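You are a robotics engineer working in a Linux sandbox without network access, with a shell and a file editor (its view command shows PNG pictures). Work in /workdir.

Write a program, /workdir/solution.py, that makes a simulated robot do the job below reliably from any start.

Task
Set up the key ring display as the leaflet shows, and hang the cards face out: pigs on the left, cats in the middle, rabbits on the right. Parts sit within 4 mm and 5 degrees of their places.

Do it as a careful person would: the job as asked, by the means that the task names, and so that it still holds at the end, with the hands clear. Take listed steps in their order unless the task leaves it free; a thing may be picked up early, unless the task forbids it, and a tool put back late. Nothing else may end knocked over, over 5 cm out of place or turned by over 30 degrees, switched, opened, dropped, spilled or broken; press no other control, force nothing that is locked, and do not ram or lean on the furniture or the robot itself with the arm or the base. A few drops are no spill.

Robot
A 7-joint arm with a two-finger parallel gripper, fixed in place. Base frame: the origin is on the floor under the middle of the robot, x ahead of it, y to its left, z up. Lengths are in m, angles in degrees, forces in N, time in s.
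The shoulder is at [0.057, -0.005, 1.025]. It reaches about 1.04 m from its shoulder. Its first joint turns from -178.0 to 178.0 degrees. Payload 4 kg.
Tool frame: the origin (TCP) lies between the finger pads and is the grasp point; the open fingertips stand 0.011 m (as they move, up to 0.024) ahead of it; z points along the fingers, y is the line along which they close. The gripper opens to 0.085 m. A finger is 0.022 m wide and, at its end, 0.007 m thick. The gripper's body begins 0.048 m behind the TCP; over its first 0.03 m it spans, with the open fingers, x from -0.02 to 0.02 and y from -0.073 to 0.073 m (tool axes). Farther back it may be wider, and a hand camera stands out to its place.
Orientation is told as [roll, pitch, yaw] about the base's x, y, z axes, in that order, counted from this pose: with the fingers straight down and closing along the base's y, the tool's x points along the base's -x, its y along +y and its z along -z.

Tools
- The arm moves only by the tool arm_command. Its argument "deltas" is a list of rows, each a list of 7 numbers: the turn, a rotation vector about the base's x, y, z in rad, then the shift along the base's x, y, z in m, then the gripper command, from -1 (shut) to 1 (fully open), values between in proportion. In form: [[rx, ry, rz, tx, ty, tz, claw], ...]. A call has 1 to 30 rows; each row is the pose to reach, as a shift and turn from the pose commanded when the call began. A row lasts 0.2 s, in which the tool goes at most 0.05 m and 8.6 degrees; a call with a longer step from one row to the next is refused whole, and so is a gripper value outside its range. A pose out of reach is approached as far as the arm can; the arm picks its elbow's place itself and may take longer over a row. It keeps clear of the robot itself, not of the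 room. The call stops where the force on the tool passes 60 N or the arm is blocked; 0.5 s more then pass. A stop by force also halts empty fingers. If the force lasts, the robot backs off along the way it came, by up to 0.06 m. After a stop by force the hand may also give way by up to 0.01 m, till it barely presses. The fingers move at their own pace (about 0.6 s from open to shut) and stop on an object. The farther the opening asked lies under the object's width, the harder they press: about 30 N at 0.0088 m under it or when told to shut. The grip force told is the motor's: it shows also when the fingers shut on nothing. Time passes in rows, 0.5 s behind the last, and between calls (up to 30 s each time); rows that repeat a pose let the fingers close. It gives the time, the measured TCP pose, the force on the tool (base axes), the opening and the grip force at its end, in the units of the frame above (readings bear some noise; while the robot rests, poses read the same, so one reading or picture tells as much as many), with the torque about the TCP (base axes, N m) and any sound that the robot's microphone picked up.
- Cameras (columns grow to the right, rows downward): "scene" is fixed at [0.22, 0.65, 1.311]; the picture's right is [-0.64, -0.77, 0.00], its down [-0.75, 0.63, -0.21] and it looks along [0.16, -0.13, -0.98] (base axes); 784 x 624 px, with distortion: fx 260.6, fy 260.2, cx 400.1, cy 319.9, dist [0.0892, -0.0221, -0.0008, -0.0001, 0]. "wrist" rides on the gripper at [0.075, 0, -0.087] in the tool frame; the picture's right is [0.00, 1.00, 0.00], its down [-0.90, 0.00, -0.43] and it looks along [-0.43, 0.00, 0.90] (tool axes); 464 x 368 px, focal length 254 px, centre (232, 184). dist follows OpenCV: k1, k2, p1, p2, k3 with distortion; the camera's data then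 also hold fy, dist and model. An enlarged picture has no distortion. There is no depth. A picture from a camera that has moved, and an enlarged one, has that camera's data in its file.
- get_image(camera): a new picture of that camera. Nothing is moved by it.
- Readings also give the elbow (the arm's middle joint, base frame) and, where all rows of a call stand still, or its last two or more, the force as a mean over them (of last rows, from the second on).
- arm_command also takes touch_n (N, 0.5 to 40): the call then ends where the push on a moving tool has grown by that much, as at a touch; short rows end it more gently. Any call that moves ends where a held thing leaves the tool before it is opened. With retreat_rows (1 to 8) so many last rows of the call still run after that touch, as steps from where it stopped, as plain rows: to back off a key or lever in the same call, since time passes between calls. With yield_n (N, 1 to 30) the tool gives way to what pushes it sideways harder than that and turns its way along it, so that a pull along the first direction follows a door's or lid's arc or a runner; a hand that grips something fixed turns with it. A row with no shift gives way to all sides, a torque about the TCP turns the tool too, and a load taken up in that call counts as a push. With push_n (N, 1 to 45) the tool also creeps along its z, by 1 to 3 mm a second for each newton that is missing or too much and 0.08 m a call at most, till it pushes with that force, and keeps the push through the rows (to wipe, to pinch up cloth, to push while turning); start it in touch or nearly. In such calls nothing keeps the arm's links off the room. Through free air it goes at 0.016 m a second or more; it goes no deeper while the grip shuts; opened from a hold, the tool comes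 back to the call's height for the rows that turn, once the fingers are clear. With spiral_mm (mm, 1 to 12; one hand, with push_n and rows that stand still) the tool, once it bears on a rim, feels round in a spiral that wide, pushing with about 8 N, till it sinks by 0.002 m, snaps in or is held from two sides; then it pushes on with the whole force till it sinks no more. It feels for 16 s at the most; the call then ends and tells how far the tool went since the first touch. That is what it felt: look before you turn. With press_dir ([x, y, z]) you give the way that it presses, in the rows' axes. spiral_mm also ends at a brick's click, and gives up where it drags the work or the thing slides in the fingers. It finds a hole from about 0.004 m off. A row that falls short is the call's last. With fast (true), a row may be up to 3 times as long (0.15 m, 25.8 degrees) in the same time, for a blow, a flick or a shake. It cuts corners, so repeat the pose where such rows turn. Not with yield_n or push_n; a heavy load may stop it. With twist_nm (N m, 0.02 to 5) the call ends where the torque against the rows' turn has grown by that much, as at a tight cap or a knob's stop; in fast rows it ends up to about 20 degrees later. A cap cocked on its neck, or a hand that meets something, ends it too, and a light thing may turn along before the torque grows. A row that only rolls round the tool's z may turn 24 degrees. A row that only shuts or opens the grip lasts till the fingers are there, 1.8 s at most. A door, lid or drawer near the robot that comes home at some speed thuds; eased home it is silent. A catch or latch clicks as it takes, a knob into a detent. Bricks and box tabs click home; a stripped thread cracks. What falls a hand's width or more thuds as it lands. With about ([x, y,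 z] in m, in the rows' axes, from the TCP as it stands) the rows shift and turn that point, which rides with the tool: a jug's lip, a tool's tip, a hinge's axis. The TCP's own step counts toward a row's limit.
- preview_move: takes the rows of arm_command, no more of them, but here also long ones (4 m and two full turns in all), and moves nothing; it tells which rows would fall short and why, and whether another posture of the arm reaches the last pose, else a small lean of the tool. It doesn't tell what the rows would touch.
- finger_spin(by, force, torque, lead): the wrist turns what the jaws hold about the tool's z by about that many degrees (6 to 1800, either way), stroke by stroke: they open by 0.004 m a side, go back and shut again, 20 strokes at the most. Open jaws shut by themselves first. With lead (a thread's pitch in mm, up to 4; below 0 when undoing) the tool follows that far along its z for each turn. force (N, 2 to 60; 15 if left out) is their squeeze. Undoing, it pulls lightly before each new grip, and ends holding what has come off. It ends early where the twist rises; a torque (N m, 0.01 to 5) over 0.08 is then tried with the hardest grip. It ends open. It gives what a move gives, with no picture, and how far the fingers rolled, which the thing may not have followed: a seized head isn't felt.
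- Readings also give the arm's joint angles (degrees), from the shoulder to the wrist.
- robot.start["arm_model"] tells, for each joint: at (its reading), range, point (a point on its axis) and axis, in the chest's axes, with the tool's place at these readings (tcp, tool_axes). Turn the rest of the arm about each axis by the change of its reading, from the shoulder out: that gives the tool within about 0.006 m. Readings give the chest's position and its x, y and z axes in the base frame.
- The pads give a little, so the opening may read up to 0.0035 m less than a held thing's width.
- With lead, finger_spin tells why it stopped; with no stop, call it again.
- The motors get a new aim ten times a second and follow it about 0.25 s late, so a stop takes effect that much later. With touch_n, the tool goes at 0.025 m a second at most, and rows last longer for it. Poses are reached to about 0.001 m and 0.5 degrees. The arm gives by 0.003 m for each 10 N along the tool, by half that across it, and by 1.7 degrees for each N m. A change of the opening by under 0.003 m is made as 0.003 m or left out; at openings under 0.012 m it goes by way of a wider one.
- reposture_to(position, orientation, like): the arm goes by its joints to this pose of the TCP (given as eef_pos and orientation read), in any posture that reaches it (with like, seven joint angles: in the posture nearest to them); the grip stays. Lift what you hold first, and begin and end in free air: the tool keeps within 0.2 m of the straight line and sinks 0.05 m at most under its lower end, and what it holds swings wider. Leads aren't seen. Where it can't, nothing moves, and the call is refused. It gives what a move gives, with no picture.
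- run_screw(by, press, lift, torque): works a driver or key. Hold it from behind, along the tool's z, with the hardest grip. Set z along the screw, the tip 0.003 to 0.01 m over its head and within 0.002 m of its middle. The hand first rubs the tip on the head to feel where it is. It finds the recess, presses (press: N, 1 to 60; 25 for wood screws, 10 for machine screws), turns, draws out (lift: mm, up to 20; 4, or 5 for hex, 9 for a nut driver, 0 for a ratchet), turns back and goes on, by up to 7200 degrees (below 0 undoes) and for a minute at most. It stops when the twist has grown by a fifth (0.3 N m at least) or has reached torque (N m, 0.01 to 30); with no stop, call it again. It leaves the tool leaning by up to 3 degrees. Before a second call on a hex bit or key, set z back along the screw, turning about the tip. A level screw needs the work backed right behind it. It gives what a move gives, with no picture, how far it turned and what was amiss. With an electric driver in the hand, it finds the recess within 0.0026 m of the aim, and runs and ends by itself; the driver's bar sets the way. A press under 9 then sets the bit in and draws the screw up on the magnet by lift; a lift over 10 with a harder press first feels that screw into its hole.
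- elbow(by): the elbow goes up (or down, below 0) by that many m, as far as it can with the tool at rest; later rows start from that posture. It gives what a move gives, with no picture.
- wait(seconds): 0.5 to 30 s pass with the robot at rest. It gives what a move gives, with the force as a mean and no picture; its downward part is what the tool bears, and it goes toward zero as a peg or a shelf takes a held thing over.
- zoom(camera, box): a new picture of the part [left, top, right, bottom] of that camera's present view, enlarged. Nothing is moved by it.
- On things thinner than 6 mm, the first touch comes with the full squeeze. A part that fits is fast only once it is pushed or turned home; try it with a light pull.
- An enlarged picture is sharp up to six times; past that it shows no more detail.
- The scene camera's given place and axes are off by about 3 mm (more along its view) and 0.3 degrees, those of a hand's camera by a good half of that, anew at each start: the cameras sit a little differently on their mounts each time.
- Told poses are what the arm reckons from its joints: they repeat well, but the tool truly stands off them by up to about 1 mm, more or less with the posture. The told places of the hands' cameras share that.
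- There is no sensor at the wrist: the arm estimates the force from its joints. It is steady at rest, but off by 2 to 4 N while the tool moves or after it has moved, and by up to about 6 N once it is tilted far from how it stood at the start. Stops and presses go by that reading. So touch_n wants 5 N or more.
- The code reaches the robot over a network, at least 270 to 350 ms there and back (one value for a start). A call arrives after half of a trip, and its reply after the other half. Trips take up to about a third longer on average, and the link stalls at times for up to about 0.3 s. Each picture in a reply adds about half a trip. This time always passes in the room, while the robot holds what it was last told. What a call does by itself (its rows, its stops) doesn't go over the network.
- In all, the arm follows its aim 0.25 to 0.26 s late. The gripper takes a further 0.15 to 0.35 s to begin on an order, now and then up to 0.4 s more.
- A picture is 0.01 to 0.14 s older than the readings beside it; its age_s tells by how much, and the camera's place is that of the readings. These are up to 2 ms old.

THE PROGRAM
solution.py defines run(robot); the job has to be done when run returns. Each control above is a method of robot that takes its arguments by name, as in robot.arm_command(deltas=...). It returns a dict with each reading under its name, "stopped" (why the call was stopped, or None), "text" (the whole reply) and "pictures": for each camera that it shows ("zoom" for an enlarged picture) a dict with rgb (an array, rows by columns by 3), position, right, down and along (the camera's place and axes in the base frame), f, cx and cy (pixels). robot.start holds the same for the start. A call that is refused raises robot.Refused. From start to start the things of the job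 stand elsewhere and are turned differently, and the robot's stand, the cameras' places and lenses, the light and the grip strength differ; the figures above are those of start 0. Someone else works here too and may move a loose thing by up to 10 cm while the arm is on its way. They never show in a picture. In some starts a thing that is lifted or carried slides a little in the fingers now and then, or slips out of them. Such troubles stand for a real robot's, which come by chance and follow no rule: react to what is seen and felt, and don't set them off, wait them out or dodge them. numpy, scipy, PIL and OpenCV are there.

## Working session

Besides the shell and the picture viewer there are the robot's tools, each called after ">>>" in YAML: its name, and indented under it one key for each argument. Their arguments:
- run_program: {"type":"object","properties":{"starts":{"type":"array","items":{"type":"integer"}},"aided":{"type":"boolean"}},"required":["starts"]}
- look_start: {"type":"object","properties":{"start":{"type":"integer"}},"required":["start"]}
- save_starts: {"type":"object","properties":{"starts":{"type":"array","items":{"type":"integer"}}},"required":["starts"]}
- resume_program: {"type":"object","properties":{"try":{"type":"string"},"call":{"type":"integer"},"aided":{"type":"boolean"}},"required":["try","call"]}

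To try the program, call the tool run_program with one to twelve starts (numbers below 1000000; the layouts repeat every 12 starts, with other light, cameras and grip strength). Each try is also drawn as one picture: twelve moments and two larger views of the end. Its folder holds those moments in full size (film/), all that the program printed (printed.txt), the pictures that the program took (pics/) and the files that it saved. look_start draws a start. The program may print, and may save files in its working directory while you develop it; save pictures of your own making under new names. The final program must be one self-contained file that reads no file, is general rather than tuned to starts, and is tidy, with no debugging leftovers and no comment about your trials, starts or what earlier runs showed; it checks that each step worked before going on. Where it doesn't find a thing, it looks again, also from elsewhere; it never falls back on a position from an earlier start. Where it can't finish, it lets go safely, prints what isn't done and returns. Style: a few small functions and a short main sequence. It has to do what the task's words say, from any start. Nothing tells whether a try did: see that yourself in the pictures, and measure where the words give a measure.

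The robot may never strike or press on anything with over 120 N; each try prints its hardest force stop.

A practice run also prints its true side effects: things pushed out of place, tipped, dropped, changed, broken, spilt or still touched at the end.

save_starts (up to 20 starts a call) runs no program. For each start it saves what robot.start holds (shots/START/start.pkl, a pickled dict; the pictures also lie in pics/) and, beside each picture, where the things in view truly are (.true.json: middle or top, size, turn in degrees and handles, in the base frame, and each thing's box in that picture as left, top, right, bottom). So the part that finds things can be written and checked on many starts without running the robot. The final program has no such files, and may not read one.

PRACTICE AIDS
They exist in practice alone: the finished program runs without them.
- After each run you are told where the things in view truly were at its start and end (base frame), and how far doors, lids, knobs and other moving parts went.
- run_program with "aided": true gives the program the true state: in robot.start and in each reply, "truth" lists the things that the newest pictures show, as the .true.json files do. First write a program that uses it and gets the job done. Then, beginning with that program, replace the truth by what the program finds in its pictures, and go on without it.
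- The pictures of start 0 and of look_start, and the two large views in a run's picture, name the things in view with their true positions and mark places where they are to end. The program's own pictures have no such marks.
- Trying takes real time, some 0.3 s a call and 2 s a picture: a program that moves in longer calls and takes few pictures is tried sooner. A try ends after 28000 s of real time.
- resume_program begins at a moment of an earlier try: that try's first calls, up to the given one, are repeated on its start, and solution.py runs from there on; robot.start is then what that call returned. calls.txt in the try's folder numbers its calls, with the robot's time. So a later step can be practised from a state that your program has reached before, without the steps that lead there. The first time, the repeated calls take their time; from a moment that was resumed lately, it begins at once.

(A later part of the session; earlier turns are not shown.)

```bash
cd /workdir && sed -n '1,/^def edge_misses/p' src/f_vision.py; cat src/d_shapes.py | sed -n 1,107p; sed -n 55,74p src/e_kit.py;  sed -n 85,143p src/e_kit.py
```

```text
# ---------------------------------------------------------------- seeing

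# Ranges of hue (degrees), saturation and lightness, on log scales in which the bench top is the reference; of how much
# darker a thin thing is than what lies beside it; of the hue without the red that shade adds to it; and of the
# saturation with what glare takes from it.
ANY = (-999, 999)
COLOURS = {
    "pink": [(-18, 45), (0.17, 2), ANY], "yellow": [(-110, -68), ANY, (-1.2, 2), ANY, ANY, (0.42, 3)],
    "blue": [(115, 170), (0.17, 2), ANY], "green": [(-185, -135), (0.15, 2), ANY],
    "white": [ANY, (-1, 0.15), (-0.25, 2)], "grey": [ANY, (-1, 0.24), (-1.2, 2)], "dark": [ANY, ANY, (-5, -0.45)],
    "red wood": [(-99, -25), (0.17, 0.7), ANY, ANY, (-52, 0)], "pale wood": [(-100, -56), (0.1, 0.45), (0.24, 2)],
    "dark wood": [(-62, 0), (0.15, 2), (-5, -0.2), (0.17, 9)], "lit dark wood": [(-48, 5), (0.08, 2), (-5, -0.1), (0.17, 9)]}
FROM_ABOVE = {"dark wood": "lit dark wood"}    # what tells the top of such a thing from a shadow
SOFTNESS = (3, 0.04, 0.1, 0.1, 3, 0.04)
PLAIN_WOODS = ("red wood", "pale wood")
WHITE_FROM_BENCH = np.array([-0.19, 0.28, 0], np.float32)


def tones(rgb):
    """Red and blue against green, and lightness, on log scales."""
    logs = np.log(cv2.GaussianBlur(np.float32(rgb), (0, 0), 0.8) + 6)
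    return cv2.transform(logs, np.float32([[1, -1, 0], [0, -1, 1], [0.5, 0.5, 0]]))


class View:
    """A picture without distortion, its camera, what is known to stand in it, and maps of its edges and colours."""

    def __init__(self, rgb, camera, f, centre, white, hand=NO_BOXES):
        self.rgb, self.camera, self.f, self.centre = cv2.GaussianBlur(np.float32(rgb), (0, 0), 0.7), camera, f, centre
        self.eye, self.size = origin(camera), np.array(rgb.shape[1::-1])
        red, blue, light = cv2.split(tones(rgb) - white)
        darker = cv2.morphologyEx(light, cv2.MORPH_BLACKHAT, np.ones((int(0.04 * f) * 2 + 1,) * 2))
        hue, saturation = np.degrees(np.arctan2(blue, red)), np.hypot(red, blue)
        glare = np.clip((self.rgb[..., 1] - 244) / 8, 0, 1)
        self.features = hue, saturation, light, darker, hue + 10 * np.clip(light, -0.35, 0.2), saturation * (1 + 0.6 * glare)
        self.maps = {}
        self.depth = np.pad(np.full(self.size[::-1] - 8, np.inf, np.float32), 4)
        self.screen(hand, afresh=False)
        self.past_hand = self.depth.copy()

    def pixels(self, points):
        local = (points - self.eye) @ self.camera[:3, :3]
        return local[..., :2] / np.maximum(local[..., 2:], 0.02) * self.f + self.centre

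    def rays(self, pixels):
        return np.append((pixels - self.centre) / self.f, np.ones((len(pixels), 1)), 1) @ self.camera[:3, :3].T

    def screen(self, boxes, afresh=True):
        """Take what lies behind these boxes as out of sight."""
        if afresh:
            self.depth = self.past_hand.copy()
        for body, corners in zip(boxes, self.pixels(apply(boxes, CORNERS))):
            (left, top), (right, bottom) = np.clip([corners.min(0), corners.max(0) + 1], 0, self.size).astype(int)
            part = self.depth[top:bottom, left:right]
            rays = self.rays(np.mgrid[top:bottom, left:right][::-1].reshape(2, -1).T)
            np.minimum(part, entering(self.eye, rays, body[None]).reshape(part.shape) + 2 * MM, part)

    def spend(self, colour, boxes, left=-0.2):
        """Take this colour within the outlines of these boxes as accounted for, but for what is left."""
        spent = np.zeros(self.depth.shape, np.uint8)
        for corners in self.pixels(apply(boxes, CORNERS)):
            cv2.fillConvexPoly(spent, cv2.convexHull(np.int32(corners.round())), 1)
        np.minimum(self.map(colour), left, out=self.map(colour), where=cv2.dilate(spent, np.ones((5, 5))) > 0)
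        self.maps = {key: found for key, found in self.maps.items() if key[0] != colour or not key[1]}

    def edge_map(self):
        """Edge strength from 0 to 1, as a complex number at twice the angle across the edge."""
        light = cv2.blur(self.rgb.mean(2), (7, 7))[..., None] + 40
        gx, gy = (cv2.Sobel(self.rgb, -1, *order, scale=0.125) / light for order in ((1, 0), (0, 1)))
        doubled = ((gx + 1j * gy) ** 2).sum(2)
        return doubled / (np.abs(doubled) + 0.05 ** 2)

    def colour_map(self, colour):
        """From 1, where the colour is, down to -0.6."""
        inside = [np.minimum(feature - low, high - feature) / soft
                  for feature, (low, high), soft in zip(self.features, COLOURS[colour], SOFTNESS)]
        return np.clip(np.min(inside, 0), -0.6, 1)

    def map(self, name, blur=0):
        if (name, blur) not in self.maps and blur:
            sharp = self.map(name)
            planes = sharp.view(np.float32).reshape(*sharp.shape, -1)
            self.maps[name, blur] = cv2.GaussianBlur(planes, (0, 0), blur).view(sharp.dtype).reshape(sharp.shape)
        elif (name, blur) not in self.maps:
            self.maps[name, blur] = self.edge_map() if name == "edges" else self.colour_map(name)
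        return self.maps[name, blur]

    def project(self, poses, points):
        """For the same points at many poses: pixels as complex numbers, their indices, and which are in sight."""
        cameras = np.float32((inv(self.camera) @ poses)[:, :3].transpose(1, 0, 2).reshape(-1, 4))
        x, y, z = (cameras @ np.float32(np.append(points, np.ones((len(points), 1)), 1).T)).reshape(3, len(poses), -1)
        scale = np.float32(self.f) / np.maximum(z, 0.02)
        u, v = x * scale + np.float32(self.centre[0]), y * scale + np.float32(self.centre[1])
        column, row = (np.clip(w + 0.5, 0, int(size) - 1).astype(np.intp) for w, size in zip((u, v), self.size))
        index = row * self.size[0] + column
        return u + 1j * v, index, (z > 0) & (z < self.depth.take(index))

    def sees(self, shape, T, points):
        """Which of these points of a shape at T are in sight."""
        return self.project(T[None], points)[2][0] & ~hidden(self.eye, apply(T, points), T @ shape.screens)


def showing(shape, eyes):
    """Which edges face each of these eyes, which are given in the shape's own axes."""
    left, right = (eyes @ shape.edges[:, k].T > (shape.edges[:, 0] * shape.edges[:, k]).sum(1) for k in (2, 3))
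    return np.where(shape.rounded, left != right, left | right)


def telling(shape, poses):
    """Which spots show their colour at each pose: plain wood looks like the bench, except where it faces up."""
    return (poses[:, 2, :3] @ unit(shape.spots[:, 1]).T > 0.6) | ~np.isin(shape.colours, PLAIN_WOODS)


def match(shape, poses, views, vague):
    """How well colours and edges of the shape agree with the views at each pose, for poses vague by so many m."""
    score = np.zeros(len(poses))
    area, radius = norm(shape.spots[:, 1], axis=1).sum(), norm(shape.edges[:, 0], axis=1).max()
    outline = norm(shape.edges[:, 1], axis=1) @ np.where(shape.rounded, 0.12, 1)
    for view in views:
        local = apply(inv(view.camera), origin(poses))
        bounds = np.stack([-view.centre, view.size - view.centre]) / view.f * local[:, None, 2:]
        near = (np.abs(local[:, :2] - bounds.mean(1)) < np.ptp(bounds, axis=1) / 2 + 1.3 * radius).all(1)
        if not near.any():
            continue
        T = poses[near]
        eyes = ((view.eye - origin(T))[:, None] @ T[:, :3, :3])[:, 0]
        distance = norm(eyes, axis=1)
        blur = 2 ** int(np.clip(np.round(np.log2(vague * view.f / np.median(distance))), 0, 4))
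        _, index, seen = view.project(T, shape.spots[:, 0])
        seen = (seen & telling(shape, T)) * np.maximum(eyes @ shape.spots[:, 1].T - np.prod(shape.spots, 1).sum(1), 0)
        for colour in sorted(set(shape.colours)):
            these = shape.colours == colour
            found = (view.map(colour.lstrip("-"), blur // 2).take(index[:, these]) * seen[:, these]).sum(1)
            score[near] += found / distance / area * (-3 if colour[0] == "-" else 3)
        shown = showing(shape, eyes)
        rows = np.flatnonzero(shown.any(0))
        middles, index, seen = view.project(T, shape.edges[rows, 0])
        along = view.project(T, shape.edges[rows, 0] + shape.edges[rows, 1] / 10)[0] - middles
        found = -(view.map("edges", blur).take(index) * along.conj() ** 2).real / (np.abs(along) + 1e-6)
        score[near] += (found * (seen & shown[:, rows])).sum(1) * distance / view.f * 25 * blur ** 0.6 / outline
    return score


def climb(shape, starts, views, spread, axes=np.eye(3), rounds=8, crowd=56):
    """From each start, the best matching pose within about spread (a step), by the cross-entropy method."""
    best, root = np.zeros((len(starts), 1, 6)), np.tile(np.eye(6), (len(starts), 1, 1))
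    middle = best
    for vague in np.geomspace(max(spread[3:].max() / 2, 0.7 * MM), 0.5 * MM, rounds):
        steps = np.concatenate([best, middle + rng.normal(size=(len(starts), crowd, 6)) @ root], 1)
        poses = nudged(starts[:, None], steps * spread, axes)
        score = match(shape, poses.reshape(-1, 4, 4), views, vague).reshape(len(starts), -1) - 0.004 * (steps ** 2).sum(2)
        elite = np.take_along_axis(steps, np.argsort(-score)[:, :crowd // 7, None], 1)
        away, best, middle = elite - middle, elite[:, :1], elite.mean(1, keepdims=True)
        scatter = 0.75 * np.swapaxes(away, 1, 2) @ away / away.shape[1] + 0.2 * np.swapaxes(root, 1, 2) @ root
        root = np.swapaxes(np.linalg.cholesky(scatter), 1, 2)
    return nudged(starts, best[:, 0] * spread, axes), score.max(1)


def edge_misses(shape, T, view, reach):
# ---------------------------------------------------------------- shapes

class Shape:
    """What a thing looks like and the room it takes, built up from pieces given in mm."""

    def __init__(self, name, grain):
        self.name, self.grain = name, grain * MM
        self.edges = np.zeros((0, 4, 3))    # middle, extent, normals of the faces on its two sides
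        self.rounded = np.zeros(0, bool)    # such an edge shows only on the outline
        self.spots = np.zeros((0, 2, 3))    # middle, normal times area
        self.colours = np.zeros(0, "U12")
        self.boxes = self.screens = NO_BOXES

    def edge(self, first, last, left, right, rounded=False, weight=1):
        count = int(np.ceil(norm(last - first) / self.grain))
        step = (last - first) / count
        rows = [[first + (i + 0.5) * step, weight * step, left, right] for i in range(count)]
        self.edges, self.rounded = np.concatenate([self.edges, rows]), np.append(self.rounded, [rounded] * count)

    def paint(self, middles, areas, colour):
        self.spots = np.concatenate([self.spots, np.stack(np.broadcast_arrays(middles, areas), 1)])
        self.colours = np.append(self.colours, [colour] * len(middles))

    def face(self, middle, u, v, colour, weight=1):
        """Paint the rectangle middle +- u +- v, which faces along u x v."""
        counts = [int(np.ceil(norm(side) / self.grain)) for side in (u, v)]
        grid = np.array(list(itertools.product(*[(2 * np.arange(n) + 1) / n - 1 for n in counts])))
        self.paint(middle + grid @ np.array([u, v]), 4 * weight * np.cross(u, v) / len(grid), colour)

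    def solid(self, *boxes, screen=True):
        self.boxes = np.concatenate([self.boxes, boxes])
        return self.screened(*boxes) if screen else self

    def screened(self, *boxes):
        self.screens = np.concatenate([self.screens, boxes])
        return self

    def bare(self, region):
        """Take the paint off within a box."""
        kept = np.abs(apply(inv(region), self.spots[:, 0])).max(1) > 1
        self.spots, self.colours = self.spots[kept], self.colours[kept]
        return self

    def block(self, body, colour, ends=1):
        """A box, whose short edges count ends times."""
        middle, sides = origin(body), body[:3, :3].T
        for u, v, w in (np.roll(sides, k, 0) for k in range(3)):
            for s, t in itertools.product((-1, 1), repeat=2):
                self.edge(middle + s * v + t * w - u, middle + s * v + t * w + u, unit(s * v), unit(t * w),
                          weight=ends if norm(u) < 0.016 else 1)
            for s in (-1, 1):
                self.face(middle + s * w, s * u, v, colour)
        return self.solid(body)

    def line(self, points, normal, weight=1):
        points = np.array(points) * MM
        for first, last in zip(points, points[1:]):
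            self.edge(first, last, normal, normal, weight=weight)
        return self

    def mark(self, place, width, height, colour=None, round=False, weight=1):
        """An outline in the xy plane of place, such as a label or the rim of a hole, and the colour within it."""
        angles = np.radians(np.arange(0, 361, 22.5) if round else np.arange(45, 406, 90))
        rim = np.stack([width * np.cos(angles), height * np.sin(angles), 0 * angles], 1) * (0.51 if round else 0.7071)
        self.line(apply(place, rim * MM) / MM, place[:3, 2], weight)
        if colour:
            self.bare(place @ box(width, height, 1))
            half = MM * (0.35 if round else 0.5)
            self.face(origin(place), place[:3, 0] * width * half, place[:3, 1] * height * half, colour, weight)
        return self

    def turned(self, profile, colour, rounded=False):
        """A body turned about z; its profile lists radius and height from the bottom up."""
        profile = np.array(profile) * MM
        slopes = unit(np.diff(profile, axis=0))[:, ::-1] * [1, -1]

        def around(point, degrees):
            return np.array([point[0] * np.cos(np.radians(degrees)), point[0] * np.sin(np.radians(degrees)), point[1]])

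        for angle, (i, slope) in itertools.product(range(0, 360, 20), enumerate(slopes)):
            low, high = profile[i], profile[i + 1]
            self.edge(around(low, angle), around(high, angle), around(slope, angle - 10), around(slope, angle + 10), True)
            if i:
                self.edge(around(low, angle - 10), around(low, angle + 10), around(slopes[i - 1], angle),
                          around(slope, angle), rounded, 1 if rounded else 2)
            if angle % 60 == 0:
                count = int(np.ceil(norm(high - low) / self.grain / 2))
                middles = [around(low + (high - low) * (k + 0.5) / count, angle + 20 * k) for k in range(count)]
                area = norm(high - low) * (low[0] + high[0]) * np.pi / 6 / count
                self.paint(np.array(middles), area * np.array([around(slope, angle + 20 * k) for k in range(count)]), colour)
        return self


def joined(*pieces):
    """One shape out of (shape, pose) pairs."""
    whole = Shape(pieces[0][0].name, 0)
    for shape, T in pieces:
        for name in ("edges", "spots"):
            rows = getattr(shape, name) @ T[:3, :3].T
            rows[:, 0] += origin(T)
            setattr(whole, name, np.concatenate([getattr(whole, name), rows]))
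        whole.rounded, whole.colours = np.append(whole.rounded, shape.rounded), np.append(whole.colours, shape.colours)
        whole.boxes = np.concatenate([whole.boxes, T @ shape.boxes])
        whole.screens = np.concatenate([whole.screens, T @ shape.screens])
    return whole


def post():
    shape = post_top().block(box(29.8, 29.8, (-109, 111)), "red wood", 2).solid(box(26, 26, (-111, -109)))
    shape.line([(14.9, 7.9, 111), (14.9, 7.9, -87), (14.9, -7.9, -87), (14.9, -7.9, 111)], X)
    return shape.line([(14.9, 7.9, -87), (14.9, -7.9, -87)], X, weight=5)


def with_holes(shape):
    for x in COLUMNS:
        shape.mark(at(x, -7.5, 28) @ FRONT, 8.7, 8.9, "dark", round=True, weight=3)
    return shape


def panel():
    return with_holes(Shape("panel", 10).block(box(206, 15, 84), "pale wood", 3))


def header():
    return Shape("header", 9).block(box(206, 15, 52), "green", 3)




def card(colour):
    shape = Shape(colour + " card", 4).block(box(46, 2.3, 76), colour).solid(box(20, (-13, -1), (-22, -2)))
    shape.mark(at(0, -1.15, -4.5) @ FRONT, 41, 41, "grey").bare(box(26, 9, (-25, 2)))
    for side in (FRONT, inv(FRONT)):
        shape.mark(at(z=26.3) @ side @ at(z=1.15), 12, 12, "-" + colour, round=True, weight=3)
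    return shape


def holder(name, size, places, opening, round=False):
    """A block of the kit, with its origin under its middle and slots or holes in its top."""
    shape = Shape(name, 11).block(box(*size[:2], (0, size[2])), "pale wood")
    for x, y in places:
        shape.mark(at(x, y, size[2]), *opening, round=round)
    return Kind(shape, "pale wood", 1, [EYE], least=(0.4, 0.05, 0.05))


def leaflet():
    sheet = Shape("leaflet", 20).block(box(420, (0, 3), (0, 297)), "white")
    return joined((sheet, turn(X, -30))).solid(box(420, (60, 150), (0, 90)), screen=False)


FLAT = [turn(X, 90), turn(X, -90)]
PLINTH = Kind(plinth(), "red wood", 1, [EYE], HALF_TURNS[::3], least=(0.55, 0.3, 0.01))
POST = Kind(post(), "red wood", 2, [turn(Y, -90), EYE], products(HALF_TURNS[:2], SPINS[::6]), least=(0.55, 0.15, 0.01))
PANEL = Kind(panel(), "pale wood", 2, [EYE, turn(Y, 90), *FLAT], HALF_TURNS, least=(0.45, 0.1, 0.01))
HEADER = Kind(header(), "green", 1, [EYE, turn(Y, 90), *FLAT], HALF_TURNS, least=(0.35, 0.5, 0.01))
FINIAL = Kind(finial(), "white", 2, [EYE, turn(X, 84)], same=SPINS)
PEG = Kind(peg(), "dark wood", 6, [FRONT], same=products(HALF_TURNS[:2], SPINS), least=(0.5, 0.15, 0.01))
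CARDS = [Kind(card(colour), colour, 2, FLAT * 2 + list(turn(X, np.array([30.0, 60, 120, -30, -60, -120]))), HALF_TURNS)
         for colour in ("pink", "yellow", "blue")]

RACK_SLOTS = [(0, y) for y in (-55, 0, 55)]
CARD_SLOTS = list(itertools.product((-80, 0, 80), (-35, 35)))
PEG_HOLES = list(itertools.product((-82.5, -27.5, 27.5, 82.5), (-27.5, 27.5)))
RACK = holder("rack", (230, 150, 20), RACK_SLOTS, (209, 18))
CARD_BLOCK = holder("card block", (230, 110, 18), CARD_SLOTS, (48, 3.4))
PEG_BLOCK = holder("peg block", (210, 100, 20), PEG_HOLES, (9, 9), round=True)
LEAFLET = Kind(leaflet(), "white", 1, [EYE], least=(0.4, 0.35, 0.01))

# The side of a part whose marks tell which way round it is, and their outlines.
MARKS = {POST: (Z, post_top()), PANEL: (-Y, with_holes(Shape("panel", 10))), HEADER: (-Y, None)}
KINDS = [RACK, CARD_BLOCK, PEG_BLOCK, LEAFLET, PLINTH, HEADER, *CARDS, FINIAL, PANEL, POST, PEG]

# How the kit is packed on its board, and where in each holder the parts stand.
PACKING = {RACK: at(-295.6, 73.5), CARD_BLOCK: at(295, 75.7), PEG_BLOCK: at(290.3, -89)}
AHEAD = at(290, 490, 750) @ turn(Z, -45)    # about where the bench is, seen from the robot
WALLS = np.array([box((-900, -540), 2000, (0, 1500)), box(2000, (330, 700), (0, 1500)), box((680, 900), 2000, (0, 1500))])
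BOARD, TABLE = box(880, 330, (-9, 0)), box(1400, (-230, 700), (-300, -9))
IN_RACK = products(at(*np.transpose(RACK_SLOTS), 6), HALF_TURNS[::3])
ON_END = products(at(*np.transpose(RACK_SLOTS), 6), at(x=55, z=103) @ turn(Y, 90), HALF_TURNS)
SLOTS = {PANEL: (RACK, np.concatenate([IN_RACK @ at(z=42), ON_END]), 14), HEADER: (RACK, IN_RACK @ at(z=26), 14),
         PEG: (PEG_BLOCK, at(*np.transpose(PEG_HOLES), 31), 14), FINIAL: (PEG_BLOCK, at(*np.transpose(PEG_HOLES), 31), 10),
         **{kind: (CARD_BLOCK, products(at(*np.transpose(CARD_SLOTS), 43), HALF_TURNS[::3]), 13) for kind in CARDS}}
LAID_OUT = {**PACKING, POST: at(-290, np.array([-62, -127]), 15) @ turn(Y, -90),
            LEAFLET: products(at(x=np.arange(-400, 401, 20)), at(y=np.arange(190, 331, 14), z=-9), turn(Z, np.arange(-15.0, 16, 5)))}
```

```bash
cd /workdir && wc -l src/*.py
```

```text
   184 src/a_geometry.py
   101 src/b_kinematics.py
   208 src/c_motion.py
   107 src/d_shapes.py
   143 src/e_kit.py
   306 src/f_vision.py
   211 src/g_bench.py
   114 src/h_camera.py
   323 src/i_plan.py
   389 src/j_look.py
   356 src/k_handle.py
   110 src/l_job.py
  2552 total
06:35 run 068 = normal aided 35..44
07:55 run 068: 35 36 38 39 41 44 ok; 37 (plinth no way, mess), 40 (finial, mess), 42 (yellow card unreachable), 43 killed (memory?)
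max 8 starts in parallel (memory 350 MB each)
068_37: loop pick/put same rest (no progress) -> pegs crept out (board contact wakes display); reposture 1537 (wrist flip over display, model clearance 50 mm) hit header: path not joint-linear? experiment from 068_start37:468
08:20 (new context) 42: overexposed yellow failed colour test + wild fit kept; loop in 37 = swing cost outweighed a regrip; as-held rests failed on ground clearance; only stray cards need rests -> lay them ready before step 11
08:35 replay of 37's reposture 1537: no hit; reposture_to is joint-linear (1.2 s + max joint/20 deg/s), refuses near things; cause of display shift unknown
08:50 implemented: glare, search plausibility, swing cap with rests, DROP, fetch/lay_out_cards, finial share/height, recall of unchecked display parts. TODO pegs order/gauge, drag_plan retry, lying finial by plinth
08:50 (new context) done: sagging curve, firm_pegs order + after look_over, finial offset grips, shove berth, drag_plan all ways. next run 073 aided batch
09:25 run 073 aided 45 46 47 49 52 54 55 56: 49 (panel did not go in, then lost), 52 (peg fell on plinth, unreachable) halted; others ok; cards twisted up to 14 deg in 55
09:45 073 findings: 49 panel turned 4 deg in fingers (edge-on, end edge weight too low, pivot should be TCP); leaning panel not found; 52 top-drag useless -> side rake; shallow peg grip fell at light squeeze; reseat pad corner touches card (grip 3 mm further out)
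```

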